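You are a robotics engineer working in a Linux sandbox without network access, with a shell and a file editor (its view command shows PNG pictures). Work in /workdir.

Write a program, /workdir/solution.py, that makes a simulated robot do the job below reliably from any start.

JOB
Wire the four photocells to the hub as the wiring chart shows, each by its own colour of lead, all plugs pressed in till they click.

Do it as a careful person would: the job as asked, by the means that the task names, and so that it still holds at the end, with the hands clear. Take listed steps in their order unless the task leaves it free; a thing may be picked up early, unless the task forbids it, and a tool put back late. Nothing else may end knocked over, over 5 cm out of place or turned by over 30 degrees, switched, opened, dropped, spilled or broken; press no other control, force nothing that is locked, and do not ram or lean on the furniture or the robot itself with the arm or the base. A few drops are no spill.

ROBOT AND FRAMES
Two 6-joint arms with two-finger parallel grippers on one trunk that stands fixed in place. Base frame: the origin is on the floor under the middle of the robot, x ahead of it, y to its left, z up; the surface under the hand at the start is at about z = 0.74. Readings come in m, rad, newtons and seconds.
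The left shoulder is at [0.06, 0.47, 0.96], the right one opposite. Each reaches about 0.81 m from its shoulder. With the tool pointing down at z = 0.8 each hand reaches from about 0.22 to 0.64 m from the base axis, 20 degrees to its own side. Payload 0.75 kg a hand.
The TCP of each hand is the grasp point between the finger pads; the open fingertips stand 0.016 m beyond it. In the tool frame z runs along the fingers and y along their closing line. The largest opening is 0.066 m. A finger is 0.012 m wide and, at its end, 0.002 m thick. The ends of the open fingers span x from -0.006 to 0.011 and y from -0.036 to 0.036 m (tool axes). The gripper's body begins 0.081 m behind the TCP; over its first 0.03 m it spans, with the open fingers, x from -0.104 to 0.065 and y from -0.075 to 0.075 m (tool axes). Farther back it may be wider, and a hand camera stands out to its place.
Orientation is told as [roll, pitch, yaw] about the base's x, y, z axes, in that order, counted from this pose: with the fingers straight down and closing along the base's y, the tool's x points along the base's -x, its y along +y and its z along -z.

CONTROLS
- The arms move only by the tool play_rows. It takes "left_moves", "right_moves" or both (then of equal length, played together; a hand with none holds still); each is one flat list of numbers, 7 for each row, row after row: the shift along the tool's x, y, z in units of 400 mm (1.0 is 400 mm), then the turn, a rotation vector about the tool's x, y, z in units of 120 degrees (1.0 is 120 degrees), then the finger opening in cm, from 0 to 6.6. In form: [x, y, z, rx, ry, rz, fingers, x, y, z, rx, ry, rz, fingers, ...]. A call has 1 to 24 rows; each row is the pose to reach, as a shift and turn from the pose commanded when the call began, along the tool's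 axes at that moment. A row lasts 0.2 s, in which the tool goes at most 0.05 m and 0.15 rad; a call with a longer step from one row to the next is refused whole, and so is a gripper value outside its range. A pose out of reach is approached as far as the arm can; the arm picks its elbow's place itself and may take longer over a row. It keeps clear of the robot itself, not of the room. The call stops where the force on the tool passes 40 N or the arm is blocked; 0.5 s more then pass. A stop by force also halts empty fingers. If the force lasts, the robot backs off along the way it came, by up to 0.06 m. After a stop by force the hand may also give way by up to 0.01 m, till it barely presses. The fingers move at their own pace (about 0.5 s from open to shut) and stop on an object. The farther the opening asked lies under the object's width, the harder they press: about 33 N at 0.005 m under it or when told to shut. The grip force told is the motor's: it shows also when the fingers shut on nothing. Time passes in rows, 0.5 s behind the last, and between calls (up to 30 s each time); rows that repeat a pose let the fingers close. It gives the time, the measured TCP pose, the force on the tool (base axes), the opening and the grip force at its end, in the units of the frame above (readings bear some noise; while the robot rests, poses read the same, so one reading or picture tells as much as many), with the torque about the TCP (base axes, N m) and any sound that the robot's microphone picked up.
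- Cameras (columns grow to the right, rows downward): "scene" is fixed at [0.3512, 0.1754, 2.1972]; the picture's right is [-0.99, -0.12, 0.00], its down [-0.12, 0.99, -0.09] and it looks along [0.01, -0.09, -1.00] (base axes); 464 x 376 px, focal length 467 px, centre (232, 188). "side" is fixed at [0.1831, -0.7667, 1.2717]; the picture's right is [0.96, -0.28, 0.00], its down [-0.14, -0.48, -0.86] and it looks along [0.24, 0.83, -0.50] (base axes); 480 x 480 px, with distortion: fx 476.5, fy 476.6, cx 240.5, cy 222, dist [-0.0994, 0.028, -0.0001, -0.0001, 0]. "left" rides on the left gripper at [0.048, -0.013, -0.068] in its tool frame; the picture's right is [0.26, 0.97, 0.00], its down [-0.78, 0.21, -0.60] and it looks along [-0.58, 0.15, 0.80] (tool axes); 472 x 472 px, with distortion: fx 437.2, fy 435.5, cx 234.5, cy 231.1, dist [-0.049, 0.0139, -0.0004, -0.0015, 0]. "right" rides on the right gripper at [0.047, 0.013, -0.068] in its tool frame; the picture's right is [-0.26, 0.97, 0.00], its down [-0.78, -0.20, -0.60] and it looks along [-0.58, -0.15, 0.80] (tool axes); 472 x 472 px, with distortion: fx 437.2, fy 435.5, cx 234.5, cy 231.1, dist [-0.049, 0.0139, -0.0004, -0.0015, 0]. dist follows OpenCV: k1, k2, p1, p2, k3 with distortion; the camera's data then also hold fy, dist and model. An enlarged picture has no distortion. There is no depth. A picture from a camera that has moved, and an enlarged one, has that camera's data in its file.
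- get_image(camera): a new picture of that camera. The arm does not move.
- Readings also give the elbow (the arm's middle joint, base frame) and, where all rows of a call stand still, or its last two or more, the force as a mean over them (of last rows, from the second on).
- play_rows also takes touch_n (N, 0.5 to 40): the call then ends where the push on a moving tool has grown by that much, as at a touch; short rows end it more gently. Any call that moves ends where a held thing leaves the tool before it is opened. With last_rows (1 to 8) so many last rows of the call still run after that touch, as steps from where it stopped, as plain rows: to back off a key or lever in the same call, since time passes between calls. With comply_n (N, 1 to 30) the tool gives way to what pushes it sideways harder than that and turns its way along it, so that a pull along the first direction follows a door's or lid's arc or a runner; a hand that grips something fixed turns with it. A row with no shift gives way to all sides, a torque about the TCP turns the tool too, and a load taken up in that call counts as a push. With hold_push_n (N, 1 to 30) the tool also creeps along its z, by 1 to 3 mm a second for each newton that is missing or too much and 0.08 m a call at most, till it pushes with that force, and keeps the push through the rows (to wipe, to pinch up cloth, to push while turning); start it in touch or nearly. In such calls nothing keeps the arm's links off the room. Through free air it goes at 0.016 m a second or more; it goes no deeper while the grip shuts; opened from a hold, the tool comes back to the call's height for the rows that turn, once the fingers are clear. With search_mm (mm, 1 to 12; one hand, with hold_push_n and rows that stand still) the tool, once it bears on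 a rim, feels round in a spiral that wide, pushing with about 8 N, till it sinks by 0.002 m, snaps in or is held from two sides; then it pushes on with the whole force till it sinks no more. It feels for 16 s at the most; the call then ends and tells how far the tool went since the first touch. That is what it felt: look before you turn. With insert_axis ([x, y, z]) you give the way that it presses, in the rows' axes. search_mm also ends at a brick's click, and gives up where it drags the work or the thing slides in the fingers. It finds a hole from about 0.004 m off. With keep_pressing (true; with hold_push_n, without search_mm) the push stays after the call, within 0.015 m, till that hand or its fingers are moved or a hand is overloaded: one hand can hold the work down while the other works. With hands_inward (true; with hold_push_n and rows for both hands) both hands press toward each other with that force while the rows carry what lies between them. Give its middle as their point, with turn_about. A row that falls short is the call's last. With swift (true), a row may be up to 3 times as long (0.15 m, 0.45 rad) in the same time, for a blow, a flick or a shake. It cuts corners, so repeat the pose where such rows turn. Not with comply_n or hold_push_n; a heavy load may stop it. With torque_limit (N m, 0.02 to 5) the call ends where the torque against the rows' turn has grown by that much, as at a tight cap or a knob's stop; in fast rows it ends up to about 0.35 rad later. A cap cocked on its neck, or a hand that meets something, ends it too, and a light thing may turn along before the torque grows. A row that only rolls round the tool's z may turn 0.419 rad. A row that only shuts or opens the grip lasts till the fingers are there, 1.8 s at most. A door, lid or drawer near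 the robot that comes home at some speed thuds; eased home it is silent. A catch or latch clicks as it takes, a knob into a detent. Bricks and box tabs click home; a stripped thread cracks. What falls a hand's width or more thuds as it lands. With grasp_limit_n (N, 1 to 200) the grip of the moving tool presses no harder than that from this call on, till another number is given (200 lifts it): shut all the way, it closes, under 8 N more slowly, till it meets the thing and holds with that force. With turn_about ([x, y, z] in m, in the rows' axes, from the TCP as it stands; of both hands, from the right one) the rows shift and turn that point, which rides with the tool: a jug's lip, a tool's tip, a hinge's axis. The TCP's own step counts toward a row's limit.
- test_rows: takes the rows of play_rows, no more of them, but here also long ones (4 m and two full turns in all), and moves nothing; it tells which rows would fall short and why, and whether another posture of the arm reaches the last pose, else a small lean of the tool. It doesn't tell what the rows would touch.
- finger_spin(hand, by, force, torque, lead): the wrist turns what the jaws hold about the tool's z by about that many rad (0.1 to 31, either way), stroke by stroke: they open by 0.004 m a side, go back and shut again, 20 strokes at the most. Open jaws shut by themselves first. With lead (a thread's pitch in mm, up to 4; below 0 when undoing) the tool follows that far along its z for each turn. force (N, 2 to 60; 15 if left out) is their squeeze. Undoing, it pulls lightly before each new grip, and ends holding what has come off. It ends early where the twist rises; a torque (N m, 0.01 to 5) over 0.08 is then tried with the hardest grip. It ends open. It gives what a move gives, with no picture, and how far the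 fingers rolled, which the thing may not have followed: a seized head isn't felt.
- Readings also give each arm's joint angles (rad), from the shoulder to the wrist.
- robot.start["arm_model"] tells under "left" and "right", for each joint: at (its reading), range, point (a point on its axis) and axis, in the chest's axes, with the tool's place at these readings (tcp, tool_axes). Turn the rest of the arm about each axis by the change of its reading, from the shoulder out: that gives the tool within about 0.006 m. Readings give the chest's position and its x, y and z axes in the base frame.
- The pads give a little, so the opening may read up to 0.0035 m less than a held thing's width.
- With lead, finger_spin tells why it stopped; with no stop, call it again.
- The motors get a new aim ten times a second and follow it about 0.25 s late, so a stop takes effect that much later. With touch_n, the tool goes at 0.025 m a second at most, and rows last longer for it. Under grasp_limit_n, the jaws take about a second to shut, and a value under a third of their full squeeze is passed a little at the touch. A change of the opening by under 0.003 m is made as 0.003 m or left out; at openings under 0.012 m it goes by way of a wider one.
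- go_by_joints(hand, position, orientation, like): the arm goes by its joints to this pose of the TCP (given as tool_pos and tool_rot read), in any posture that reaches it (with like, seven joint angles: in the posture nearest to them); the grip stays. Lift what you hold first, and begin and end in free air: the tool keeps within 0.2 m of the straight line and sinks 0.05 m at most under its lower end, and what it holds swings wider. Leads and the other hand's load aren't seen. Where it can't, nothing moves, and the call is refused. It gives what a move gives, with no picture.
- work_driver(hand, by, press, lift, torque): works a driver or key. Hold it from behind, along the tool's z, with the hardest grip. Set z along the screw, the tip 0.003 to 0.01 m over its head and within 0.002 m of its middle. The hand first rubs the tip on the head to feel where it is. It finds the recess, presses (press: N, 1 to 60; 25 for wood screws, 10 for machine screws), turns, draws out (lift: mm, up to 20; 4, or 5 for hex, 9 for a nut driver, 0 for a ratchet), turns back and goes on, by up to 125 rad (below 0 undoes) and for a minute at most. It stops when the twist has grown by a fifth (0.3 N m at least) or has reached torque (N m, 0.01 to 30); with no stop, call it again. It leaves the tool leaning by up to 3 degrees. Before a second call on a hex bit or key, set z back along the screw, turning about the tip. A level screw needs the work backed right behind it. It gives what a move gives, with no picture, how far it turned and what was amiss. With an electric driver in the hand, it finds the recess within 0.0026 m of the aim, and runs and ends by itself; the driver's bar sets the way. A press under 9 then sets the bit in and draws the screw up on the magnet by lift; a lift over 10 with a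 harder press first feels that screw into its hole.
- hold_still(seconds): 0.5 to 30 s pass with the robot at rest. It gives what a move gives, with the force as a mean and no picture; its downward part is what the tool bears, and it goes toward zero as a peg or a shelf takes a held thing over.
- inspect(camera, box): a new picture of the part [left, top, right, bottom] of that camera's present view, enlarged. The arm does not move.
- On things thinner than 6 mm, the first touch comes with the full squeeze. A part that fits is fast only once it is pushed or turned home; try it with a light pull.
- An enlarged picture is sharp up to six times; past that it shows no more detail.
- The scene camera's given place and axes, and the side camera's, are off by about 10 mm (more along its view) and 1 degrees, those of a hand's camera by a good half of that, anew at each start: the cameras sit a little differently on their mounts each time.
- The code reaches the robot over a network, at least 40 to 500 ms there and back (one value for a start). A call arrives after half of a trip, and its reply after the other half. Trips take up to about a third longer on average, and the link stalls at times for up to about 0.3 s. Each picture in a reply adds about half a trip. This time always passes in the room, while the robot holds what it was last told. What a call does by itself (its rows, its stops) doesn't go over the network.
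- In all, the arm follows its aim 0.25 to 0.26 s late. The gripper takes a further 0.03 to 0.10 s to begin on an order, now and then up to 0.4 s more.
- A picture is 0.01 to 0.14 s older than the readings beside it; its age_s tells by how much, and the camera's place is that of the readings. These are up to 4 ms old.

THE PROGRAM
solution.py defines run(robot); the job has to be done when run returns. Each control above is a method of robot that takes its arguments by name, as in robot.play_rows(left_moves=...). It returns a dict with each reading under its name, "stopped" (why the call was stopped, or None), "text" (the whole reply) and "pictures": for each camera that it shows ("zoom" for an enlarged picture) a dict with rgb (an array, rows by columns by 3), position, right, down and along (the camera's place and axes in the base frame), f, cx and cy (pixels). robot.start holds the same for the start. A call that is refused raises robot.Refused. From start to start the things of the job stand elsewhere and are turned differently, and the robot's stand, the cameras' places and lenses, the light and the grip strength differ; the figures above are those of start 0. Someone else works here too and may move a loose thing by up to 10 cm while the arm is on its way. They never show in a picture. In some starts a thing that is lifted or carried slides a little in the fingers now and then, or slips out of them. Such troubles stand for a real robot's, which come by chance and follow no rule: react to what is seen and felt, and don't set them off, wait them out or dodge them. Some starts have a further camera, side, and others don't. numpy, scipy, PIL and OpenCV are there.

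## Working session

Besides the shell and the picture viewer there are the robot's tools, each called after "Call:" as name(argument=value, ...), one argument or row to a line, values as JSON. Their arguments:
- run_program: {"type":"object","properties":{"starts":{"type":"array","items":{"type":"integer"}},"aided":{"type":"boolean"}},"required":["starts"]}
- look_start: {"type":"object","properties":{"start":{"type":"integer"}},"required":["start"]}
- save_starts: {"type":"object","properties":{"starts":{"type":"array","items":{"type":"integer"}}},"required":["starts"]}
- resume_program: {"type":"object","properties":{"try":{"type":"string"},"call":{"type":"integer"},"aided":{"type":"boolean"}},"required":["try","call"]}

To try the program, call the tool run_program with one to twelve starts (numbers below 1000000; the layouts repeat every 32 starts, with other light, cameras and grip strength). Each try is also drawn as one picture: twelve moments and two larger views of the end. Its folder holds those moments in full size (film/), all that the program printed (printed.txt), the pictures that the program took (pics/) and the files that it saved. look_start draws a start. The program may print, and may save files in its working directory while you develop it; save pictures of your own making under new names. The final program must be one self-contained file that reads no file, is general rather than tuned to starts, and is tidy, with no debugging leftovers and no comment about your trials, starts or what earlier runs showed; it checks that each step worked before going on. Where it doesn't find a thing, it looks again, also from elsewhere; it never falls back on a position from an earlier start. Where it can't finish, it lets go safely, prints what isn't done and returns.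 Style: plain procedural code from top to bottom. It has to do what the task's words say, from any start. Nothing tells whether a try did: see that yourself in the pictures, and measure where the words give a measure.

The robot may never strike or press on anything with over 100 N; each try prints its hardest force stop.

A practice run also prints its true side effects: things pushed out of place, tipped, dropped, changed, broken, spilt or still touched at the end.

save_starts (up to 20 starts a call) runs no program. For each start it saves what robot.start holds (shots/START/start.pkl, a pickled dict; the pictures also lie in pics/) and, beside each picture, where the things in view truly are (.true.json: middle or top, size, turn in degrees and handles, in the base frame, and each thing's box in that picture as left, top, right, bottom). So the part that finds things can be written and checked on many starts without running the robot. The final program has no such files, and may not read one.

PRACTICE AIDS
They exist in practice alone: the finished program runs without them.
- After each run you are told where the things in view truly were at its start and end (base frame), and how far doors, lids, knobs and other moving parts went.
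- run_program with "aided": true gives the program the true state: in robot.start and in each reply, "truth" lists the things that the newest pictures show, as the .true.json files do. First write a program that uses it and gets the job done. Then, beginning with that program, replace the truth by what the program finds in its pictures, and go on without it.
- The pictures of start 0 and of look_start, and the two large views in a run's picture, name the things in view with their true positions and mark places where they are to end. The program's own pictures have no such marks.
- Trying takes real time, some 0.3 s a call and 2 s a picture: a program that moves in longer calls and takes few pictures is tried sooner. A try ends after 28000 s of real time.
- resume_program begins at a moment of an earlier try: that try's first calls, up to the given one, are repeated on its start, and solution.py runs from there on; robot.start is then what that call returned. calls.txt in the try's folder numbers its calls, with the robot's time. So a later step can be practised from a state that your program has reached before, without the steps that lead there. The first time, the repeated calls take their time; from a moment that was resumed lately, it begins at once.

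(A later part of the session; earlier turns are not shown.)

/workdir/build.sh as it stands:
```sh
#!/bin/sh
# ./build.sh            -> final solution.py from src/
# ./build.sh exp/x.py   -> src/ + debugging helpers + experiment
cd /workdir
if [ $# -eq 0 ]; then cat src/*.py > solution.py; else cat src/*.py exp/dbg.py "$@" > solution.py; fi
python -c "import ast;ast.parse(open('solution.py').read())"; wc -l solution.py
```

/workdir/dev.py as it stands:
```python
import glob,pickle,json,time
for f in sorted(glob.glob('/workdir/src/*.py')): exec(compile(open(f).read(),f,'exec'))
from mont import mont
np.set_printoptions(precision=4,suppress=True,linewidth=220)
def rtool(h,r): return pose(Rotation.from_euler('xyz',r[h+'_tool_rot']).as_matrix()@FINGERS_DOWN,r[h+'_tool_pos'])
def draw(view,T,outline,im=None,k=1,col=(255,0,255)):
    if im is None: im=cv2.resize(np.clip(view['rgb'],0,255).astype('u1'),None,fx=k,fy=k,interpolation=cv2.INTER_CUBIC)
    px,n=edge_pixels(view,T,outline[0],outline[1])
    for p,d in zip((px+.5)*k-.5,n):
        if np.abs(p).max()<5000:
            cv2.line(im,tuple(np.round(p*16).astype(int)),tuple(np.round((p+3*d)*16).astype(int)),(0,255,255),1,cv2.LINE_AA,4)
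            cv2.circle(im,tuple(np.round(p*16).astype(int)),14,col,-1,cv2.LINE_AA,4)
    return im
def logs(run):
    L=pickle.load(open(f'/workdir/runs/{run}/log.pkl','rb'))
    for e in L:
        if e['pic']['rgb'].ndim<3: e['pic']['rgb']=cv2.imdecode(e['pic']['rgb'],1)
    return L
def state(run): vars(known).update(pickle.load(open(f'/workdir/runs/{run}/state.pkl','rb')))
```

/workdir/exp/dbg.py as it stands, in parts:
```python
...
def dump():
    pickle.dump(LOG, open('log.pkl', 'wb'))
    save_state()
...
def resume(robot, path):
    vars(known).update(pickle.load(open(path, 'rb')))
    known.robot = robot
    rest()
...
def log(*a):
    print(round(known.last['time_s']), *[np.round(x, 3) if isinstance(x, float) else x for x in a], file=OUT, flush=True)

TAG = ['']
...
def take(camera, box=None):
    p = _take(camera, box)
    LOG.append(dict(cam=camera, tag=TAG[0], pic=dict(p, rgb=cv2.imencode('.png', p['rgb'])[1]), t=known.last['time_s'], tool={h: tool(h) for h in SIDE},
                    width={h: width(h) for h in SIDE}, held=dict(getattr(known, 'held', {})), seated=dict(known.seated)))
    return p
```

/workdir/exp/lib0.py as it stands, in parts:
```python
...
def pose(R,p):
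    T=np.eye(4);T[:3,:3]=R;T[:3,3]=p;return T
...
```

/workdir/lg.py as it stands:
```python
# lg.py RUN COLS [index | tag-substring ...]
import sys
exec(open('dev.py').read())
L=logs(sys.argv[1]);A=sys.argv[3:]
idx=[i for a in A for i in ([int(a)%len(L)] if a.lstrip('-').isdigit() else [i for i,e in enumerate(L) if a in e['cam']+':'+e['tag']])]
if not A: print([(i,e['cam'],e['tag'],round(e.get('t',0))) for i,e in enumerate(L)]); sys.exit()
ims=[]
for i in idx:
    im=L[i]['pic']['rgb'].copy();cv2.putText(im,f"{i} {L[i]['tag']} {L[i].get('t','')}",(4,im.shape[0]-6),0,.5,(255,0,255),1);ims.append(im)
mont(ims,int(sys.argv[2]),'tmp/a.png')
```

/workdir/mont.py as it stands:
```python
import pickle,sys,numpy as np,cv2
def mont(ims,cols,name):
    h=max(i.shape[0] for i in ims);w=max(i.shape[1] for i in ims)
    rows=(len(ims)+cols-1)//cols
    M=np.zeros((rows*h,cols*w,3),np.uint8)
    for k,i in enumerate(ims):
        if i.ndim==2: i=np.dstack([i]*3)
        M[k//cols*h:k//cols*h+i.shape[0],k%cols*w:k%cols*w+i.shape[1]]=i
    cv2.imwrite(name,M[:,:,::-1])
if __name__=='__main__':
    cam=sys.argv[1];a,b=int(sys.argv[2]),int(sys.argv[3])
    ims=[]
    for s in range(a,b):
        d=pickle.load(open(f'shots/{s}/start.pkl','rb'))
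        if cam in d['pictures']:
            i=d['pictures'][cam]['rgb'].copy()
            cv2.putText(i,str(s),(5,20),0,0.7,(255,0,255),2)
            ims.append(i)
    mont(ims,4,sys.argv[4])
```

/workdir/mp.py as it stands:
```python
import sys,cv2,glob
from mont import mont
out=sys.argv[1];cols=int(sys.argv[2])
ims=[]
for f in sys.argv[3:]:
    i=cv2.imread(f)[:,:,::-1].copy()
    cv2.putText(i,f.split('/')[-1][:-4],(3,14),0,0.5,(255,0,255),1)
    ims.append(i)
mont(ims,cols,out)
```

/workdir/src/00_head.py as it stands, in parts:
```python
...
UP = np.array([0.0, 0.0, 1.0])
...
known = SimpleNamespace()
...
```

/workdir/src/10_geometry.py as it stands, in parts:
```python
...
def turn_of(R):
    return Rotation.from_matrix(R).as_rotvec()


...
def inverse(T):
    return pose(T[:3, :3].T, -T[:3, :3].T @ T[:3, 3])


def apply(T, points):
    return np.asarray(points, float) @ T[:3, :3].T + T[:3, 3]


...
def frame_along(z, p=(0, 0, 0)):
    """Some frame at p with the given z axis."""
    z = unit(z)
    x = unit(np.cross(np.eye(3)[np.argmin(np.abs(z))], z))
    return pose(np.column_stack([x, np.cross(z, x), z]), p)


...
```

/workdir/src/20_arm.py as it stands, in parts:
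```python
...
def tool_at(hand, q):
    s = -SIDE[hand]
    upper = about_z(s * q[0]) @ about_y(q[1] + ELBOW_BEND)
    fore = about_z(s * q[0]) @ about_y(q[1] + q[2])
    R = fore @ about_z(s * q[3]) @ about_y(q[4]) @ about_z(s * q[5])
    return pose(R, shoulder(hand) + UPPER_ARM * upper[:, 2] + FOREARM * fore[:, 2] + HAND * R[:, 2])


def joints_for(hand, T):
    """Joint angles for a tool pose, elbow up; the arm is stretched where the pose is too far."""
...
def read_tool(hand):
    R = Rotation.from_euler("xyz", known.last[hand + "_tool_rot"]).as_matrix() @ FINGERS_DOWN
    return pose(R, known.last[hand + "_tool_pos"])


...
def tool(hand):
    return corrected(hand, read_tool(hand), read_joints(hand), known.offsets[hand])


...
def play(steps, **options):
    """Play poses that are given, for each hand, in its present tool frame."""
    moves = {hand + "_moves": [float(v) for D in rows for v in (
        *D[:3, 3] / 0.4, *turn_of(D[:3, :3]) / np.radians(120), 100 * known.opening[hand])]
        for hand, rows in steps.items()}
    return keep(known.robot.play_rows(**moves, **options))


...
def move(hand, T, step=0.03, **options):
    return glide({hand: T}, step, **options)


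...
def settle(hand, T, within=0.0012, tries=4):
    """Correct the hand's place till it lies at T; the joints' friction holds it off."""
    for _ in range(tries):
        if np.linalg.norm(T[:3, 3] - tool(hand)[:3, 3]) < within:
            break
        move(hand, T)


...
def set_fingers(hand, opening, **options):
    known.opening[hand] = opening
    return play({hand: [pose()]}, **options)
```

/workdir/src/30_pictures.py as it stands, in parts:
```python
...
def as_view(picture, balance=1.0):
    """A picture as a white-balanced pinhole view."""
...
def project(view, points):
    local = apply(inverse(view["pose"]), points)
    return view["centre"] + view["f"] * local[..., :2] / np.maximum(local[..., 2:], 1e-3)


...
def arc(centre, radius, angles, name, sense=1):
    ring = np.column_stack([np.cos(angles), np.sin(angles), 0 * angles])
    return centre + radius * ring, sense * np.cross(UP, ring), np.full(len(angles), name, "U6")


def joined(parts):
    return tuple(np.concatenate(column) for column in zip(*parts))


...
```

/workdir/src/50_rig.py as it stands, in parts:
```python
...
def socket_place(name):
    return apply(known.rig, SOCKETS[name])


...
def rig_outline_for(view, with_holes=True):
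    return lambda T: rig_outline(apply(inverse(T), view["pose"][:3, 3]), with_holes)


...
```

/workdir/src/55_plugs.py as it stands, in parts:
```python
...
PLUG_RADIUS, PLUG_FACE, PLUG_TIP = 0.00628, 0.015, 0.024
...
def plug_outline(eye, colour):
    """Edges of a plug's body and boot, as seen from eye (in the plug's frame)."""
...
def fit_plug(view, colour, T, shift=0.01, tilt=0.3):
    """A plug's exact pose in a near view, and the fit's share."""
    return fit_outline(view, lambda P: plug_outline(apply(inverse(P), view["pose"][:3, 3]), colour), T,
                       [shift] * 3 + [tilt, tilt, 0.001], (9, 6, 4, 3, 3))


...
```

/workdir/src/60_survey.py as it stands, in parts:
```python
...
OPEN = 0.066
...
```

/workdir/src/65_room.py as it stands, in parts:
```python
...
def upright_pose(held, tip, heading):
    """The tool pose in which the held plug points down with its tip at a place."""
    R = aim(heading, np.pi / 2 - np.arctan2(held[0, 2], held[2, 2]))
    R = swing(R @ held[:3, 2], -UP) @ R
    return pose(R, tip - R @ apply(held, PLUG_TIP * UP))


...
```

```bash
cd /workdir && python -c "
import numpy as np
np.set_printoptions(precision=3,suppress=True,linewidth=220)
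k=np.load('runs/015_start3/k.npy')
d=k[:,0]-k[:,1]; t=k[:,2]
for j in range(6):
    A=np.c_[d[:,j],np.ones(len(d))]; x,*_=np.linalg.lstsq(A,t[:,j],rcond=None); print(j,x,np.std(A@x-t[:,j]))
A=np.c_[d,np.ones(len(d))]; print(np.linalg.lstsq(A,t,rcond=None)[0].T)
"
cat > exp/e9.py <<'E'
def jac(h,q):
    T=tool_at(h,q);J=[]
    for e in np.eye(6):
        U=tool_at(h,q+1e-5*e);J.append(np.r_[U[:3,3]-T[:3,3],turn_of(U[:3,:3]@T[:3,:3].T)]/1e-5)
    return np.array(J).T
K=np.array([50,130,110,16,30,5.])
def run(robot):
    resume(robot,'/workdir/runs/014_start3/state.pkl'); h='left'; known.opening={'left':0,'right':OPEN}
    q0=joints_for(h,read_tool(h)); J=jac(h,q0); C=q0.copy(); out=[]
    T0=tool(h)
    held=frame_along([0.8044,0,0.5942],[0.0042,0,0.015])
    r=known.last; log(r[h+'_mean force'],r[h+'_ft_force'],r[h+'_wrist_torque'])
    def goto(c):
        nonlocal C
        r=play({h:[inverse(tool_at(h,C))@tool_at(h,c)]*4}); C=c.copy()
        out.append([C-q0,joints_for(h,read_tool(h))-q0,J.T@np.r_[r[h+'_ft_force'],r[h+'_wrist_torque']],np.r_[r[h+'_ft_force'],r[h+'_wrist_torque']]])
        log(np.degrees(C-q0).round(2),np.degrees(out[-1][1]).round(2),r[h+'_mean force'],r[h+'_wrist_torque'],(1e3*(apply(tool(h)@held,PLUG_FACE*UP)-socket_place('PUSHER'))).round(1),r['stopped'],r.get('heard'))
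        return r
    arm=T0[:3,:3]@apply(held,PLUG_FACE*UP)
    for f in (0,3,6,9,12,15,18,21,24):
        F=-f*UP
        r=goto(q0+J.T@np.r_[F,np.cross(arm,F)]/K)
        if r['stopped']: break
    np.save('k.npy',out)
E
./build.sh exp/e9.py
```

```text
0 [-41.092  -0.649] 0.4396182784358069
1 [-156.187   -6.85 ] 0.7978781757453671
2 [-170.373   -4.656] 0.7028666695981757
3 [-12.813  -0.882] 0.20920041339836642
4 [-42.489   0.876] 0.41157968860382704
5 [-6.144 -0.083] 0.06840244324000837
[[ -31.09    15.407   51.171  -43.863   22.955  -13.191   -0.388]
 [   5.669 -161.008  -47.726   -9.017   92.769   22.106   -7.543]
 [ -65.572   -9.339 -198.714  -47.113  -27.955   -1.624   -3.858]
 [ -16.803    3.159  -32.165  -23.878   -0.912  -13.811   -0.982]
 [ -20.031   39.382  -80.809   -3.157  -57.464   -2.656    0.762]
 [  -2.102    2.52     9.696   -7.365    5.397   -9.696   -0.051]]
1059 solution.py
```

Call:
resume_program(
  try="014_start3",
  call=113,
  aided=true,
)

```text
start 3: the program ran to its end; ended at 173 s after 8 calls; force stops 1, the hardest at 50 N; side effects: none; picture: runs/016_start3/film.png
truly, at the start (base frame, m): yellow lead middle [0.533, -0.315, 0.743]; yellow plug middle [0.407, -0.341, 0.746], turned -67.0 degrees; yellow plug middle [0.426, -0.385, 0.746], turned -67.0 degrees; green lead middle [0.508, 0.339, 0.743]; green plug middle [0.384, 0.307, 0.746], turned -64.0 degrees; green plug middle [0.405, 0.263, 0.746], turned -64.0 degrees; blue lead middle [0.387, 0.342, 0.743]; blue plug middle [0.275, 0.344, 0.746], turned -103.0 degrees; blue plug middle [0.264, 0.297, 0.746], turned -103.0 degrees; red lead middle [0.517, -0.192, 0.743]; red plug middle [0.393, -0.162, 0.746], turned -93.0 degrees; red plug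 middle [0.39, -0.21, 0.746], turned -93.0 degrees; wiring chart middle [0.697, 0.067, 0.873], turned -85.0 degrees
truly, at the end (base frame, m): yellow lead middle [0.533, -0.315, 0.743]; yellow plug middle [0.407, -0.341, 0.746], turned -67.0 degrees; yellow plug middle [0.426, -0.385, 0.746], turned -67.0 degrees; green lead middle [0.508, 0.339, 0.743]; green plug middle [0.384, 0.306, 0.747], turned -64.0 degrees; green plug middle [0.405, 0.263, 0.746], turned -64.0 degrees; blue lead middle [0.47, 0.02, 0.818]; blue plug middle [0.512, -0.006, 0.838], turned -100.0 degrees; blue plug middle [0.4, -0.065, 0.801], turned 161.0 degrees; red lead middle [0.517, -0.192, 0.743]; red plug middle [0.393, -0.162, 0.746], turned -93.0 degrees; red plug middle [0.39, -0.21, 0.746], turned -93.0 degrees; wiring chart middle [0.697, 0.067, 0.873], turned -85.0 degrees; short belt module middle [0.325, -0.77, 0.747], turned -91.0 degrees; long belt module middle [0.235, -0.785, 0.747], turned -88.0 degrees; long belt module middle [0.415, -0.785, 0.747], turned -91.0 degrees
```

```bash
cd /workdir && cat runs/016_start3/trace.txt
```

```text
164 [-0.91, 2.47, 11.43] [-1.0, 2.1, 11.1] [0.09, -0.21, 0.15]
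165 [0. 0. 0. 0. 0. 0.] [ 0.04  0.05 -0.04 -0.1   0.13  0.17] [-1.14, 2.4, 11.49] [0.13, -0.19, 0.18] [ 0.6 -0.1  4.7] None None
166 [ 0.    0.86  0.61  1.   -0.11 -0.  ] [-0.04  0.03  0.06 -0.25 -0.09  0.53] [1.87, -1.55, 16.3] [0.17, -0.29, 0.08] [ 0.9 -0.1  4.4] None None
168 [ 0.    1.71  1.22  2.   -0.21 -0.  ] [-0.16  0.    0.05  0.38 -0.41  0.37] [0.6, 2.28, 21.33] [0.09, -0.38, 0.03] [ 0.6 -0.1  3.6] None None
169 [ 0.    2.57  1.83  3.   -0.32 -0.  ] [-0.44  0.19  0.14  0.79 -1.18  0.41] [5.01, -2.97, 24.16] [-0.06, -0.35, 0.07] [ 0.8  0.2 -0. ] None snap
170 [ 0.    3.43  2.44  3.99 -0.42 -0.  ] [-0.46  0.22  0.16  0.82 -1.24  0.47] [6.47, -3.2, 28.26] [-0.01, -0.58, -0.08] [ 0.8  0.3 -0.5] None None
172 [ 0.    4.28  3.05  4.99 -0.53 -0.  ] [-0.22  0.83  0.52  2.36 -1.44  0.47] [8.01, -6.08, 30.04] [0.03, -0.45, -0.06] [ -5.4   1.1 -12.4] None None
173 [ 0.    5.14  3.66  5.99 -0.63 -0.  ] [0.37 0.83 1.13 3.59 0.02 0.19] [-9.27, 5.86, 38.61] [-0.05, -0.44, -0.06] [-11.8   5.2 -17.9] stopped in row 3 (left hand): the force on the tool passed its limit at 50 N (the readings are from after the stop); the commanded pose is now the measured one None
```

```bash
cd /workdir && python -c "
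import numpy as np
np.set_printoptions(precision=3,suppress=True,linewidth=220)
k=np.r_[np.load('runs/015_start3/k.npy'),np.load('runs/016_start3/k.npy')[:6]]
d=k[:,0]-k[:,1]; t=k[:,2]
for j in range(6):
    A=np.c_[d[:,j],np.ones(len(d))]; x,*_=np.linalg.lstsq(A,t[:,j],rcond=None); print(j,x,np.std(A@x-t[:,j]))
print(np.c_[np.degrees(d),t][-6:])
"; python -c "
import pickle
s=pickle.load(open('/workdir/shots/3/start.pkl','rb'))
print(s['text'][:3000])"
```

```text
0 [-44.393  -0.645] 0.43807828763932666
1 [-224.905   -6.9  ] 0.7938378547402126
2 [-202.2     -4.739] 0.7583892522617808
3 [-47.086  -0.612] 0.3376537525796351
4 [-40.42    0.845] 0.3864281653480349
5 [-6.565 -0.102] 0.0759717491207452
[[ -0.036  -0.05    0.04    0.095  -0.126  -0.172  -0.404  -6.528  -3.415  -0.9     0.71   -0.045]
 [  0.044   0.824   0.55    1.252  -0.014  -0.532  -0.68  -11.118  -7.072  -1.878   0.491  -0.157]
 [  0.16    1.709   1.164   1.618   0.203  -0.374  -1.445 -13.664  -7.657  -2.09    1.141  -0.145]
 [  0.437   2.379   1.683   2.202   0.866  -0.409  -1.449 -16.847 -11.814  -2.867   0.18    0.003]
 [  0.458   3.204   2.276   3.175   0.818  -0.466  -0.861 -19.058 -12.948  -3.355   0.189  -0.178]
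 [  0.224   3.448   2.522   2.631   0.915  -0.471  -0.208 -20.613 -13.584  -3.415   0.176  -0.167]]
time_s: 0.0
left_tool_pos: [0.3814, 0.1699, 0.9828]
left_tool_rot: [0.016, 0.016, -0.003]
left_ft_force: [0.3, 0.2, 0.3]
left_wrist_torque: [0.01, -0.01, -0.01]
left_width: 0.0659
left_grip_force: 0.0
left_joint angles: [0.75, 0.307, 0.0, 1.415, 0.0, 1.442, 0.747]
left_elbow: [0.1681, 0.369, 1.228]
right_tool_pos: [0.2796, -0.0719, 1.0518]
right_tool_rot: [-0.019, 0.009, 0.005]
right_ft_force: [0.1, 0.0, -0.3]
right_wrist_torque: [-0.02, 0.03, 0.02]
right_width: 0.0659
right_grip_force: 0.0
right_joint angles: [1.066, 0.356, 0.0, 1.112, 0.0, 1.695, 1.061]
right_elbow: [0.1371, -0.3299, 1.2201]
chest position: [0.0001, -0.0001, 0.96]
chest axes: [[1.0, 0.0, 0.0], [0.0, 1.0, 0.0], [0.0, 0.0, 1.0]]
```

View /workdir/runs/016_start3/film.png

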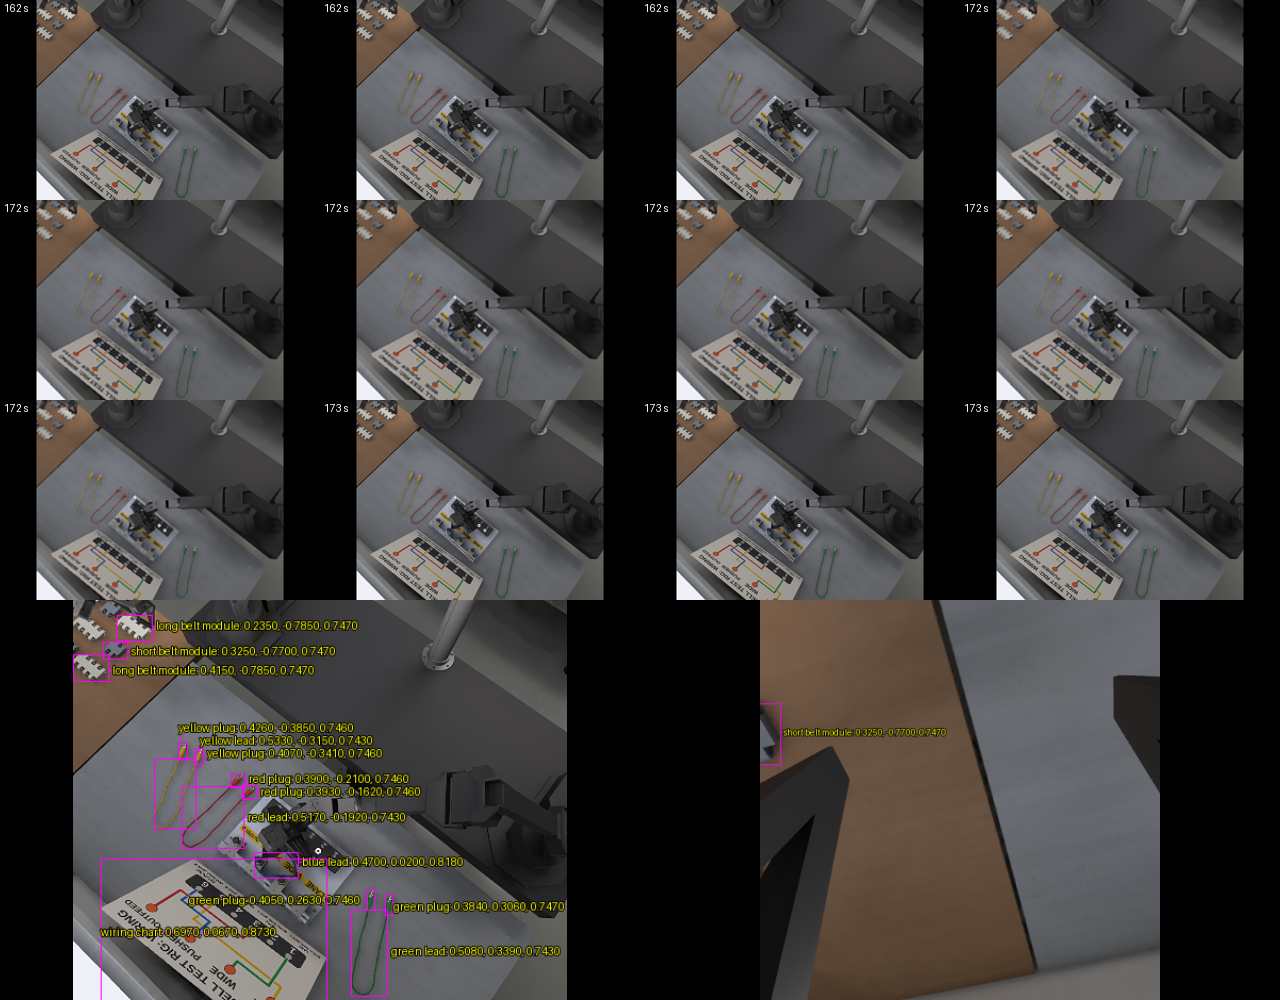

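```bash
cd /workdir
cat > exp/e9.py <<'E'
K=np.array([44,225,200,42,40,7.])
def depth(h,held,s): return (1e3*(apply(tool(h)@held,PLUG_TIP*UP)-socket_place(s))).round(1)
def ramp(h,held,s,forces):
    q0=joints_for(h,read_tool(h)); tip=apply(held,PLUG_TIP*UP)
    J=np.array([(apply(tool_at(h,q0+1e-5*e),tip)-apply(tool_at(h,q0),tip))[2]/1e-5 for e in np.eye(6)])
    C=q0
    for f in forces:
        c=q0-f*J/K
        r=play({h:[inverse(tool_at(h,C))@tool_at(h,c)]*3}); C=c
        log('ramp',f,r[h+'_mean force'],r[h+'_wrist_torque'],depth(h,held,s),r['stopped'],r.get('heard'))
        if r['stopped'] or r.get('heard'): break
    r=play({h:[inverse(tool_at(h,C))@tool_at(h,joints_for(h,read_tool(h)))]*3})
    log('unloaded',r[h+'_mean force'],depth(h,held,s))
def run(robot):
    resume(robot,'/workdir/runs/014_start3/state.pkl'); h='left'; known.opening={'left':0,'right':OPEN}; s='PUSHER'
    held=frame_along([0.8044,0,0.5942],[0.0042,0,0.015]); heading=np.radians(-15); axis=[float(v) for v in held[:3,2]]
    for off in ((0,0),(-1.5,0),(0,1.5),(2,-2),(-1,-1),(0,0)):
        place=socket_place(s)+np.r_[off,0]*1e-3
        settle(h,upright_pose(held,place+0.006*UP,heading),0.001,3)
        settle(h,upright_pose(held,place+0.002*UP,heading),0.0008,3)
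        log(off,'hover',depth(h,held,s))
        move(h,upright_pose(held,place-0.004*UP,heading),0.003)
        log('down',depth(h,held,s),known.last[h+'_ft_force'])
        r=play({h:[pose()]*2},hold_push_n=10,search_mm=4,insert_axis=axis)
        log('searched',depth(h,held,s),r.get('heard'),r.get(f"the {h} tool went since the first touch"),r[h+'_ft_force'],(r['stopped'] or '')[30:90])
        if r.get('heard'): return
    ramp(h,held,s,range(2,26,2))
    set_fingers(h,0.024); log(depth(h,held,s))
E
./build.sh exp/e9.py
```

```text
1063 solution.py
```

Call:
resume_program(
  try="014_start3",
  call=110,
  aided=true,
)

```text
start 3: the program crashed; ended at 287 s after 62 calls; force stops 0; side effects: blue cell lead a is still touched; blue cell lead is still touched; picture: runs/017_start3/film.png
truly, at the start (base frame, m): yellow lead middle [0.533, -0.315, 0.743]; yellow plug middle [0.407, -0.341, 0.746], turned -67.0 degrees; yellow plug middle [0.426, -0.385, 0.746], turned -67.0 degrees; green lead middle [0.508, 0.339, 0.743]; green plug middle [0.384, 0.307, 0.746], turned -64.0 degrees; green plug middle [0.405, 0.263, 0.746], turned -64.0 degrees; blue lead middle [0.387, 0.342, 0.743]; blue plug middle [0.275, 0.344, 0.746], turned -103.0 degrees; blue plug middle [0.264, 0.297, 0.746], turned -103.0 degrees; red lead middle [0.517, -0.192, 0.743]; red plug middle [0.393, -0.162, 0.746], turned -93.0 degrees; red plug middle [0.39, -0.21, 0.746], turned -93.0 degrees; wiring chart middle [0.697, 0.067, 0.873], turned -85.0 degrees
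truly, at the end (base frame, m): yellow lead middle [0.533, -0.315, 0.743]; yellow plug middle [0.407, -0.341, 0.746], turned -67.0 degrees; yellow plug middle [0.426, -0.385, 0.746], turned -67.0 degrees; green lead middle [0.508, 0.339, 0.743]; green plug middle [0.384, 0.306, 0.747], turned -64.0 degrees; green plug middle [0.405, 0.263, 0.746], turned -64.0 degrees; blue lead middle [0.469, 0.019, 0.817]; blue plug middle [0.516, -0.012, 0.834], turned -101.0 degrees; blue plug middle [0.4, -0.065, 0.801], turned 161.0 degrees; red lead middle [0.517, -0.192, 0.743]; red plug middle [0.393, -0.162, 0.746], turned -93.0 degrees; red plug middle [0.39, -0.21, 0.746], turned -93.0 degrees; wiring chart middle [0.697, 0.067, 0.873], turned -85.0 degrees; short belt module middle [0.325, -0.77, 0.747], turned -91.0 degrees; long belt module middle [0.235, -0.785, 0.747], turned -88.0 degrees; long belt module middle [0.415, -0.785, 0.747], turned -91.0 degrees
Traceback (most recent call last):
  File "solution.py", line 1062, in run
    ramp(h,held,s,range(2,26,2))
    ~~~~^^^^^^^^^^^^^^^^^^^^^^^^
  File "solution.py", line 1047, in ramp
    r=play({h:[inverse(tool_at(h,C))@tool_at(h,joints_for(h,read_tool(h)))]*3})
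  File "solution.py", line 168, in play
    return keep(known.robot.play_rows(**moves, **options))
                ~~~~~~~~~~~~~~~~~~~~~^^^^^^^^^^^^^^^^^^^^
Refused: row 1 steps farther than a row can; nothing moved
```

```bash
cd /workdir && cat runs/017_start3/trace.txt
```

```text
150 (0, 0) hover [ 0.4 -1.5  3.8]
152 down [ 1.6 -0.4  0.7] [-3.1, 2.5, 8.3]
168 searched [-0.5 -0.3 -3.7] None [-0.0024, 0.0, -0.0044] [-9.1, 10.1, 13.0] 
173 (-1.5, 0) hover [ 5.1 -1.6 17.5]
176 down [0.5 1.  3.3] [0.2, 0.5, 1.6]
193 searched [-2.   0.6 -5.2] None [-0.0035, 0.001, -0.0066] [10.0, -10.9, 7.4] 
198 (0, 1.5) hover [2.4 4.2 5.3]
199 down [-0.6 -1.6  0.4] [-4.9, 9.4, 2.9]
204 searched [ 4.7 -8.3 -8.6] None [0.0022, -0.0038, -0.0092] [-3.3, 4.2, 1.6] it sank and bears again, or is held from two sides; the comm
208 (2, -2) hover [ 1.5 -1.6  0.6]
209 down [ 2.8 -2.  -1.7] [1.5, -2.2, 2.3]
227 searched [  5.7  -1.4 -13.2] None [-0.001, 0.0006, -0.005] [12.2, -9.9, 8.1] 
232 (-1, -1) hover [-1.2 -0.  -0.2]
233 down [-1.3 -1.1 -4.6] [0.7, -0.4, 2.6]
248 searched [  1.7  -7.8 -20.4] None [-0.0003, -0.0047, -0.0044] [-2.6, 0.5, 1.5] it sank and bears again, or is held from two sides; the comm
252 (0, 0) hover [-1.4  0.4  0. ]
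254 down [ 0.5 -2.2  2. ] [0.0, -0.3, 1.9]
272 searched [  2.   -4.5 -17.3] None [-0.0008, -0.0007, -0.0002] [-5.2, 6.4, 12.1] 
273 ramp 2 [-3.25, 4.2, 14.13] [0.17, -0.12, -0.01] [  2.   -4.5 -17.4] None None
274 ramp 4 [-4.69, 4.33, 17.34] [0.19, -0.02, -0.03] [  2.3  -4.6 -17.5] None None
276 ramp 6 [-3.61, 4.39, 17.57] [0.23, -0.26, 0.05] [  2.1  -4.5 -17.3] None None
277 ramp 8 [-3.05, 3.04, 20.54] [0.22, -0.34, 0.11] [  2.1  -4.5 -17.4] None None
278 ramp 10 [-3.09, 3.32, 22.83] [0.17, -0.22, -0.11] [  2.2  -4.5 -17.4] None None
279 ramp 12 [-2.22, 2.49, 24.89] [0.14, -0.24, -0.01] [  2.2  -4.6 -17.4] None None
280 ramp 14 [-0.31, -2.03, 25.31] [0.34, -0.36, 0.2] [  2.3  -4.7 -17.5] None None
282 ramp 16 [0.13, -2.28, 28.38] [0.31, -0.27, 0.24] [  2.3  -4.7 -17.5] None None
283 ramp 18 [-0.29, -2.02, 30.89] [0.32, -0.5, 0.15] [  2.3  -4.5 -17.6] None None
284 ramp 20 [-0.93, -0.27, 33.21] [0.4, -0.35, 0.16] [  2.3  -4.6 -17.5] None None
285 ramp 22 [-3.78, 6.33, 35.44] [0.32, -0.56, -0.04] [  2.2  -4.5 -17.5] None None
286 ramp 24 [-2.89, 3.0, 38.0] [0.24, -0.49, -0.13] [  2.4  -4.6 -17.7] None None
```

```bash
cd /workdir
cat > exp/e9.py <<'E'
K=np.array([44,225,200,42,40,7.])
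def depth(h,held,s): return (1e3*(apply(tool(h)@held,PLUG_TIP*UP)-socket_place(s))).round(1)
def ramp(h,held,s,forces):
    q0=joints_for(h,read_tool(h)); tip=apply(held,PLUG_TIP*UP)
    J=np.array([(apply(tool_at(h,q0+1e-5*e),tip)-apply(tool_at(h,q0),tip))[2]/1e-5 for e in np.eye(6)])
    C=q0
    for f in forces:
        c=q0-f*J/K
        r=play({h:[inverse(tool_at(h,C))@tool_at(h,c)]*3}); C=c
        log('ramp',f,r[h+'_mean force'],r[h+'_wrist_torque'],depth(h,held,s),r['stopped'],r.get('heard'))
        if r['stopped'] or r.get('heard'): break
    r=play({h:[inverse(tool_at(h,C))@tool_at(h,q) for q in np.linspace(C,joints_for(h,read_tool(h)),5)[1:]]})
    log('unloaded',r[h+'_mean force'],depth(h,held,s))
def look(h,s,tag):
    v=dict(as_view(known.cams[h]),pose=tool(h)@known.mount[h]); u=project(v,socket_place(s)+0.004*UP); u=np.clip(u,70,400)
    TAG[0]=tag; take(h,[*(u-70),*(u+70)])
def run(robot):
    resume(robot,'/workdir/runs/014_start3/state.pkl'); h='left'; known.opening={'left':0,'right':OPEN}; s='PUSHER'
    known.cams=pickle.load(open('/workdir/shots/3/start.pkl','rb'))['pictures']
    held=frame_along([0.8044,0,0.5942],[0.0042,0,0.015]); heading=np.radians(-15); axis=[float(v) for v in held[:3,2]]
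    place=socket_place(s)
    take(h); look(h,s,'hover')
    settle(h,upright_pose(held,place+0.008*UP,heading),0.001,3); log(depth(h,held,s)); look(h,s,'high')
    settle(h,upright_pose(held,place+0.002*UP,heading),0.0008,3); log(depth(h,held,s))
    move(h,upright_pose(held,place-0.001*UP,heading),0.003); log(depth(h,held,s),known.last[h+'_ft_force']); look(h,s,'touch')
    ramp(h,held,s,range(2,20,2)); look(h,s,'end')
    dump()
E
./build.sh exp/e9.py
```

```text
1062 solution.py
```

Call:
resume_program(
  try="014_start3",
  call=110,
  aided=true,
)

```text
start 3: the program crashed; ended at 163 s after 21 calls; force stops 0; side effects: blue cell lead a is still touched; picture: runs/018_start3/film.png
truly, at the start (base frame, m): yellow lead middle [0.533, -0.315, 0.743]; yellow plug middle [0.407, -0.341, 0.746], turned -67.0 degrees; yellow plug middle [0.426, -0.385, 0.746], turned -67.0 degrees; green lead middle [0.508, 0.339, 0.743]; green plug middle [0.384, 0.307, 0.746], turned -64.0 degrees; green plug middle [0.405, 0.263, 0.746], turned -64.0 degrees; blue lead middle [0.387, 0.342, 0.743]; blue plug middle [0.275, 0.344, 0.746], turned -103.0 degrees; blue plug middle [0.264, 0.297, 0.746], turned -103.0 degrees; red lead middle [0.517, -0.192, 0.743]; red plug middle [0.393, -0.162, 0.746], turned -93.0 degrees; red plug middle [0.39, -0.21, 0.746], turned -93.0 degrees; wiring chart middle [0.697, 0.067, 0.873], turned -85.0 degrees
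truly, at the end (base frame, m): yellow lead middle [0.533, -0.315, 0.743]; yellow plug middle [0.407, -0.341, 0.746], turned -67.0 degrees; yellow plug middle [0.426, -0.385, 0.746], turned -67.0 degrees; green lead middle [0.508, 0.339, 0.743]; green plug middle [0.384, 0.306, 0.747], turned -64.0 degrees; green plug middle [0.405, 0.263, 0.746], turned -64.0 degrees; blue lead middle [0.47, 0.019, 0.818]; blue plug middle [0.511, -0.007, 0.837], turned -99.0 degrees; blue plug middle [0.4, -0.065, 0.801], turned 161.0 degrees; red lead middle [0.517, -0.192, 0.743]; red plug middle [0.393, -0.162, 0.746], turned -93.0 degrees; red plug middle [0.39, -0.21, 0.746], turned -93.0 degrees; wiring chart middle [0.697, 0.067, 0.873], turned -85.0 degrees; short belt module middle [0.325, -0.77, 0.747], turned -91.0 degrees; long belt module middle [0.235, -0.785, 0.747], turned -88.0 degrees; long belt module middle [0.415, -0.785, 0.747], turned -91.0 degrees
Traceback (most recent call last):
  File "solution.py", line 1061, in run
    ramp(h,held,s,range(2,20,2)); look(h,s,'end')
    ~~~~^^^^^^^^^^^^^^^^^^^^^^^^
  File "solution.py", line 1048, in ramp
    log('unloaded',r[h+'_mean force'],depth(h,held,s))
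                   ~^^^^^^^^^^^^^^^^^
KeyError: 'left_mean force'
```

```bash
cd /workdir && cat runs/018_start3/trace.txt; python lg.py 018_start3 3 0 1 2 3 4
```

```text
148 [-0.6  1.5  6.8]
150 [-0.7 -2.   2.3]
151 [ 0.2 -0.2  1.6] [-1.9, 0.5, 5.1]
153 ramp 2 [0.09, -1.66, 5.8] [0.03, 0.03, 0.0] [ 0.2 -0.1  1.4] None None
154 ramp 4 [0.85, -2.47, 7.61] [-0.02, -0.14, -0.12] [ 0.4 -0.1  0.4] None None
155 ramp 6 [1.85, -1.96, 9.17] [-0.08, -0.13, -0.02] [ 0.4 -0.   0.2] None None
156 ramp 8 [0.02, -0.54, 10.29] [-0.09, -0.16, -0.04] [-0.4  0.6 -1.3] None None
158 ramp 10 [1.3, -4.24, 13.48] [0.02, -0.09, 0.04] [-0.4  0.6 -1.5] None None
159 ramp 12 [-1.08, 0.67, 15.37] [-0.04, -0.05, -0.06] [-0.4  0.7 -2.2] None None
160 ramp 14 [0.77, -2.04, 17.95] [-0.23, -0.36, -0.17] [-1.4  0.7 -3.2] None None
161 ramp 16 [3.94, -6.05, 16.79] [-0.05, -0.28, 0.07] [-1.6  1.  -6.9] None snapTraceback (most recent call last):
  File "/workdir/lg.py", line 4, in <module>
    L=logs(sys.argv[1]);A=sys.argv[3:]
  File "<string>", line 15, in logs
FileNotFoundError: [Errno 2] No such file or directory: '/workdir/runs/018_start3/log.pkl'
```

View /workdir/tmp/a.png

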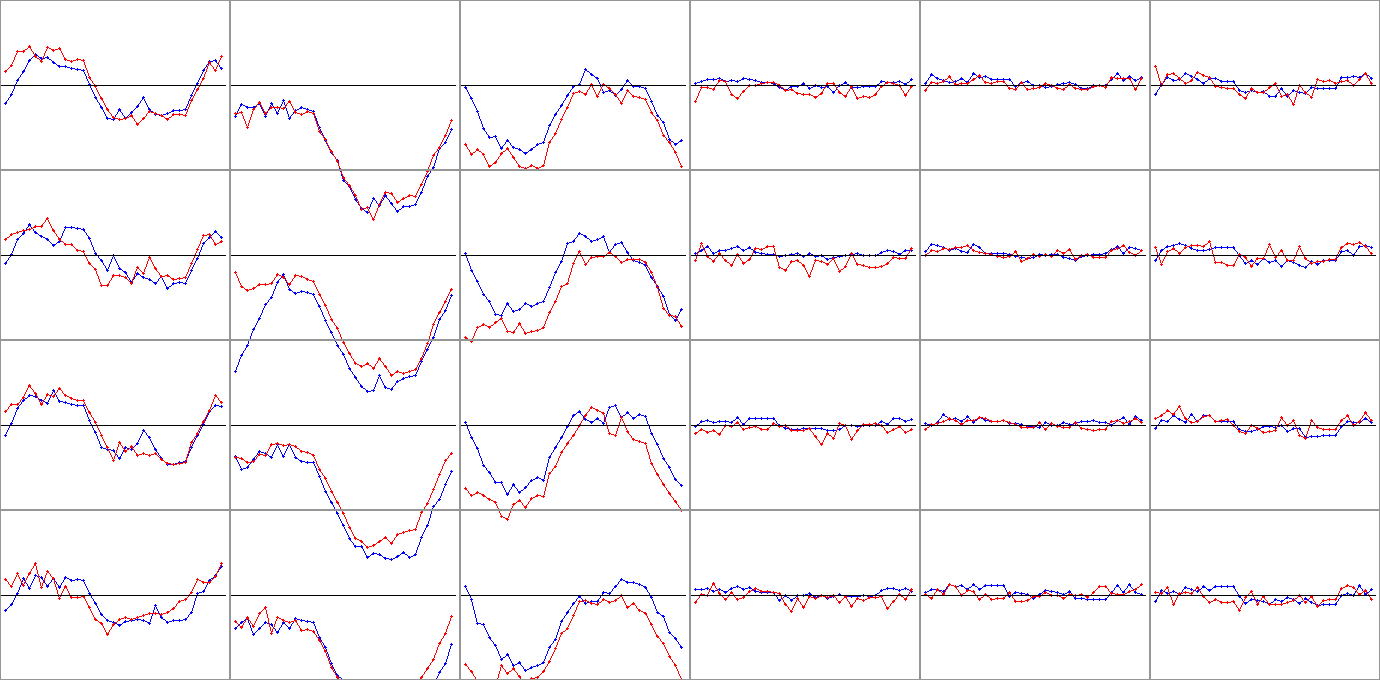

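```bash
cd /workdir && ls runs/018_start3/pics/*.png; python mp.py tmp/a.png 3 $(ls runs/018_start3/pics/*.png | tail -5)
```

```text
runs/018_start3/pics/132_left.png
runs/018_start3/pics/134_left.png
runs/018_start3/pics/135_zoom.png
runs/018_start3/pics/139_zoom.png
runs/018_start3/pics/144_zoom.png
```

View /workdir/tmp/a.png

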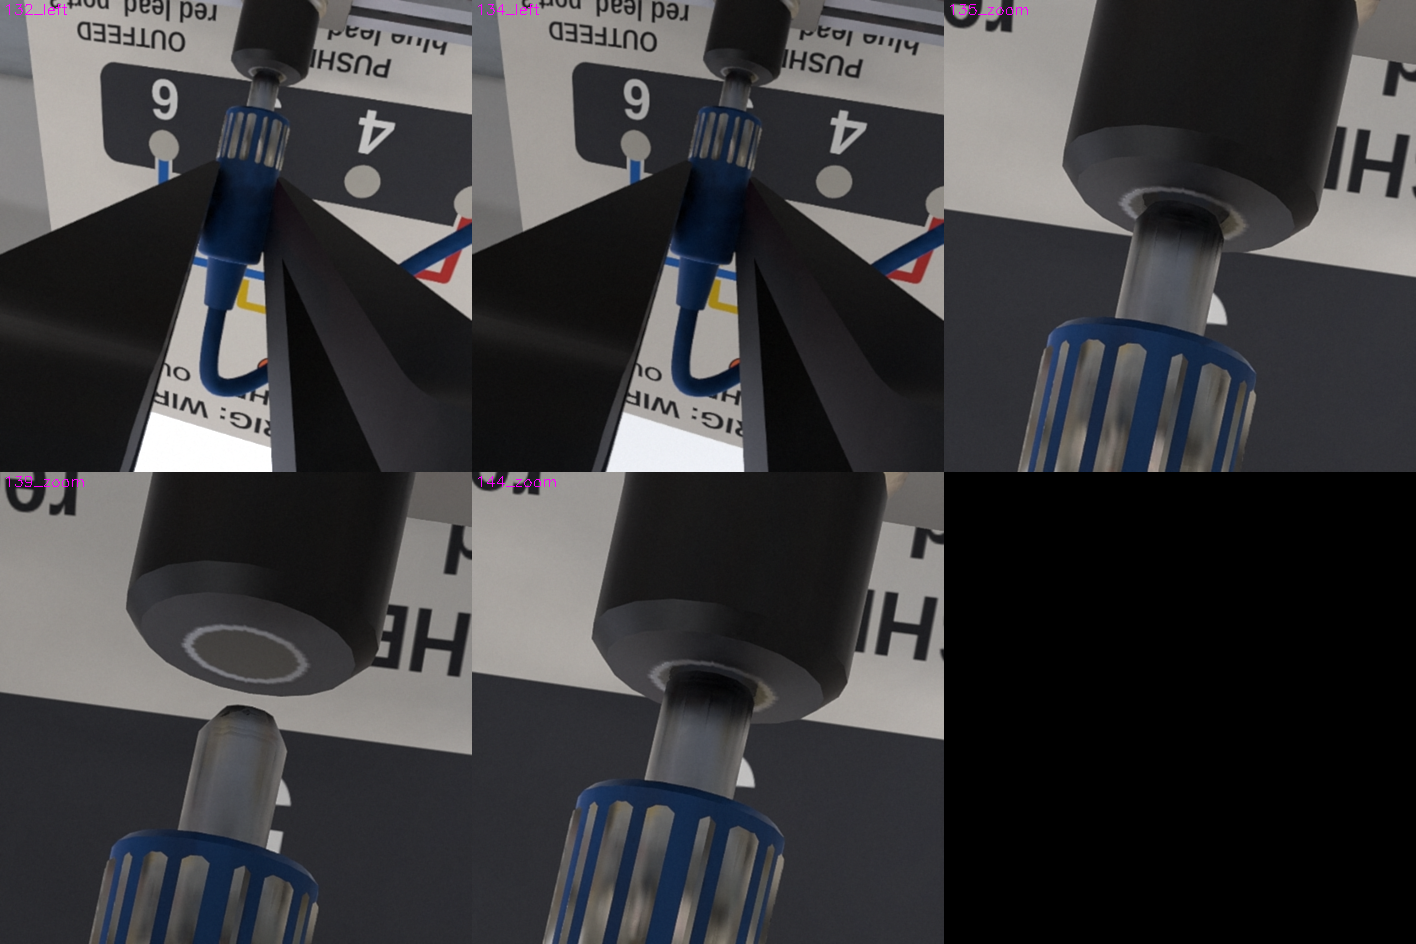

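```bash
cd /workdir
sed -i "s/log('unloaded',r\[h+'_mean force'\]/log('unloaded',r[h+'_ft_force']/" exp/e9.py && ./build.sh exp/e9.py
```

```text
1062 solution.py
```

Call:
resume_program(
  try="014_start3",
  call=110,
  aided=true,
)

```text
start 3: the program ran to its end; ended at 163 s after 22 calls; force stops 0; side effects: blue cell lead a is still touched; picture: runs/019_start3/film.png
truly, at the start (base frame, m): yellow lead middle [0.533, -0.315, 0.743]; yellow plug middle [0.407, -0.341, 0.746], turned -67.0 degrees; yellow plug middle [0.426, -0.385, 0.746], turned -67.0 degrees; green lead middle [0.508, 0.339, 0.743]; green plug middle [0.384, 0.307, 0.746], turned -64.0 degrees; green plug middle [0.405, 0.263, 0.746], turned -64.0 degrees; blue lead middle [0.387, 0.342, 0.743]; blue plug middle [0.275, 0.344, 0.746], turned -103.0 degrees; blue plug middle [0.264, 0.297, 0.746], turned -103.0 degrees; red lead middle [0.517, -0.192, 0.743]; red plug middle [0.393, -0.162, 0.746], turned -93.0 degrees; red plug middle [0.39, -0.21, 0.746], turned -93.0 degrees; wiring chart middle [0.697, 0.067, 0.873], turned -85.0 degrees
truly, at the end (base frame, m): yellow lead middle [0.533, -0.315, 0.743]; yellow plug middle [0.407, -0.341, 0.746], turned -67.0 degrees; yellow plug middle [0.426, -0.385, 0.746], turned -67.0 degrees; green lead middle [0.508, 0.339, 0.743]; green plug middle [0.384, 0.306, 0.747], turned -64.0 degrees; green plug middle [0.405, 0.263, 0.746], turned -64.0 degrees; blue lead middle [0.47, 0.019, 0.818]; blue plug middle [0.511, -0.006, 0.837], turned -99.0 degrees; blue plug middle [0.4, -0.065, 0.801], turned 161.0 degrees; red lead middle [0.517, -0.192, 0.743]; red plug middle [0.393, -0.162, 0.746],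 turned -93.0 degrees; red plug middle [0.39, -0.21, 0.746], turned -93.0 degrees; wiring chart middle [0.697, 0.067, 0.873], turned -85.0 degrees; short belt module middle [0.325, -0.77, 0.747], turned -91.0 degrees; long belt module middle [0.235, -0.785, 0.747], turned -88.0 degrees; long belt module middle [0.415, -0.785, 0.747], turned -91.0 degrees
```

```bash
cd /workdir && cat runs/019_start3/trace.txt; cat > tmp/t.py <<'E'
exec(open('dev.py').read())
state('019_start3');L=logs('019_start3');h='left'
held=frame_along([0.8044,0,0.5942],[0.0042,0,0.015]);ims=[]
for e in L:
    v=as_view(e['pic'],known.balance[h]); nominal=v['pose']
    if e['tag']=='' : base=nominal
    print(e['tag'],v['f'],v['centre'],v['rgb'].shape,(inverse(base)@nominal)[:3].round(3).tolist())
E
python tmp/t.py
```

```text
148 [-0.8  1.5  6.7]
150 [-0.8 -2.5  2.6]
152 [ 0.4 -0.2  1.7] [-3.2, 2.3, 4.4]
153 ramp 2 [0.58, -1.91, 5.23] [0.05, -0.04, 0.03] [ 0.4 -0.1  1.2] None None
154 ramp 4 [0.11, -0.36, 6.79] [-0.08, -0.18, 0.03] [ 0.5 -0.   0.4] None None
155 ramp 6 [1.81, -2.96, 8.79] [-0.04, -0.18, 0.05] [ 0.6 -0.1  0.1] None None
156 ramp 8 [0.14, 0.26, 9.89] [-0.23, -0.26, -0.12] [-0.1  0.4 -1. ] None None
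158 ramp 10 [2.31, -5.48, 13.3] [0.04, -0.1, 0.05] [ 0.2  0.4 -1.7] None None
159 ramp 12 [1.04, -1.33, 15.11] [-0.05, -0.09, 0.05] [-0.5  0.3 -2.3] None None
160 ramp 14 [1.01, -2.56, 17.86] [-0.13, -0.09, -0.12] [-0.5  0.4 -2.4] None None
161 ramp 16 [0.79, -2.03, 16.75] [-0.15, -0.31, 0.07] [-1.9  1.  -7. ] None snap
163 unloaded [-1.8, 0.0, 3.7] [-1.9  0.9 -6.9]
 437.2 [234.  230.6] (472, 472, 3) [[1.0, -0.0, 0.0, 0.0], [-0.0, 1.0, -0.0, 0.0], [0.0, -0.0, 1.0, 0.0]]
hover 1437.0 [129.5 732.8] (472, 472, 3) [[1.0, 0.0, 0.0, 0.0], [-0.0, 1.0, 0.0, 0.0], [-0.0, -0.0, 1.0, 0.0]]
high 1433.7 [136.3 771.9] (472, 472, 3) [[1.0, -0.007, -0.004, 0.0], [0.007, 1.0, -0.001, 0.005], [0.004, 0.001, 1.0, -0.002]]
touch 1437.0 [126.2 726.1] (472, 472, 3) [[1.0, -0.001, -0.003, -0.0], [0.001, 1.0, 0.002, -0.001], [0.003, -0.002, 1.0, -0.0]]
end 1450.8 [172.8 581.7] (472, 472, 3) [[1.0, -0.002, 0.005, 0.002], [0.002, 1.0, -0.011, -0.008], [-0.005, 0.011, 1.0, -0.002]]
```

```bash
cd /workdir && cat > tmp/t.py <<'E'
exec(open('dev.py').read())
state('019_start3');L=logs('019_start3');h='left'
held=frame_along([0.8044,0,0.5942],[0.0042,0,0.015]);ims=[]
for e in L:
    v=as_view(e['pic'],known.balance[h]); T=e['tool'][h]; v['pose']=T@known.mount[h]
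    P=T@held; eye=apply(inverse(P),v['pose'][:3,3])
    im=draw(v,P,joined([plug_outline(eye,'blue'),arc(PLUG_TIP*UP,0.0013,np.arange(8)*np.pi/4,'dark')]))
    im=draw(v,known.rig,rig_outline_for(v)(known.rig),im,col=(0,255,0))
    F,s=fit_plug(v,'blue',P); print((inverse(T)@F)[:3,3],(inverse(T)@F)[:3,2],s)
    ims.append(im)
mont(ims,3,'tmp/a.png')
E
python tmp/t.py
```

```text
[ 0.0044 -0.0002  0.015 ] [ 0.804  -0.0049  0.5946] 0.8038476376752745
[0.0042 0.     0.015 ] [ 0.8043 -0.      0.5942] 0.0
[0.0042 0.     0.015 ] [ 0.8043 -0.      0.5942] 0.0
[ 0.0042 -0.      0.015 ] [0.8043 0.     0.5942] 0.0
[0.0041 0.0001 0.0149] [0.7794 0.0107 0.6265] 0.3633981210311228
```

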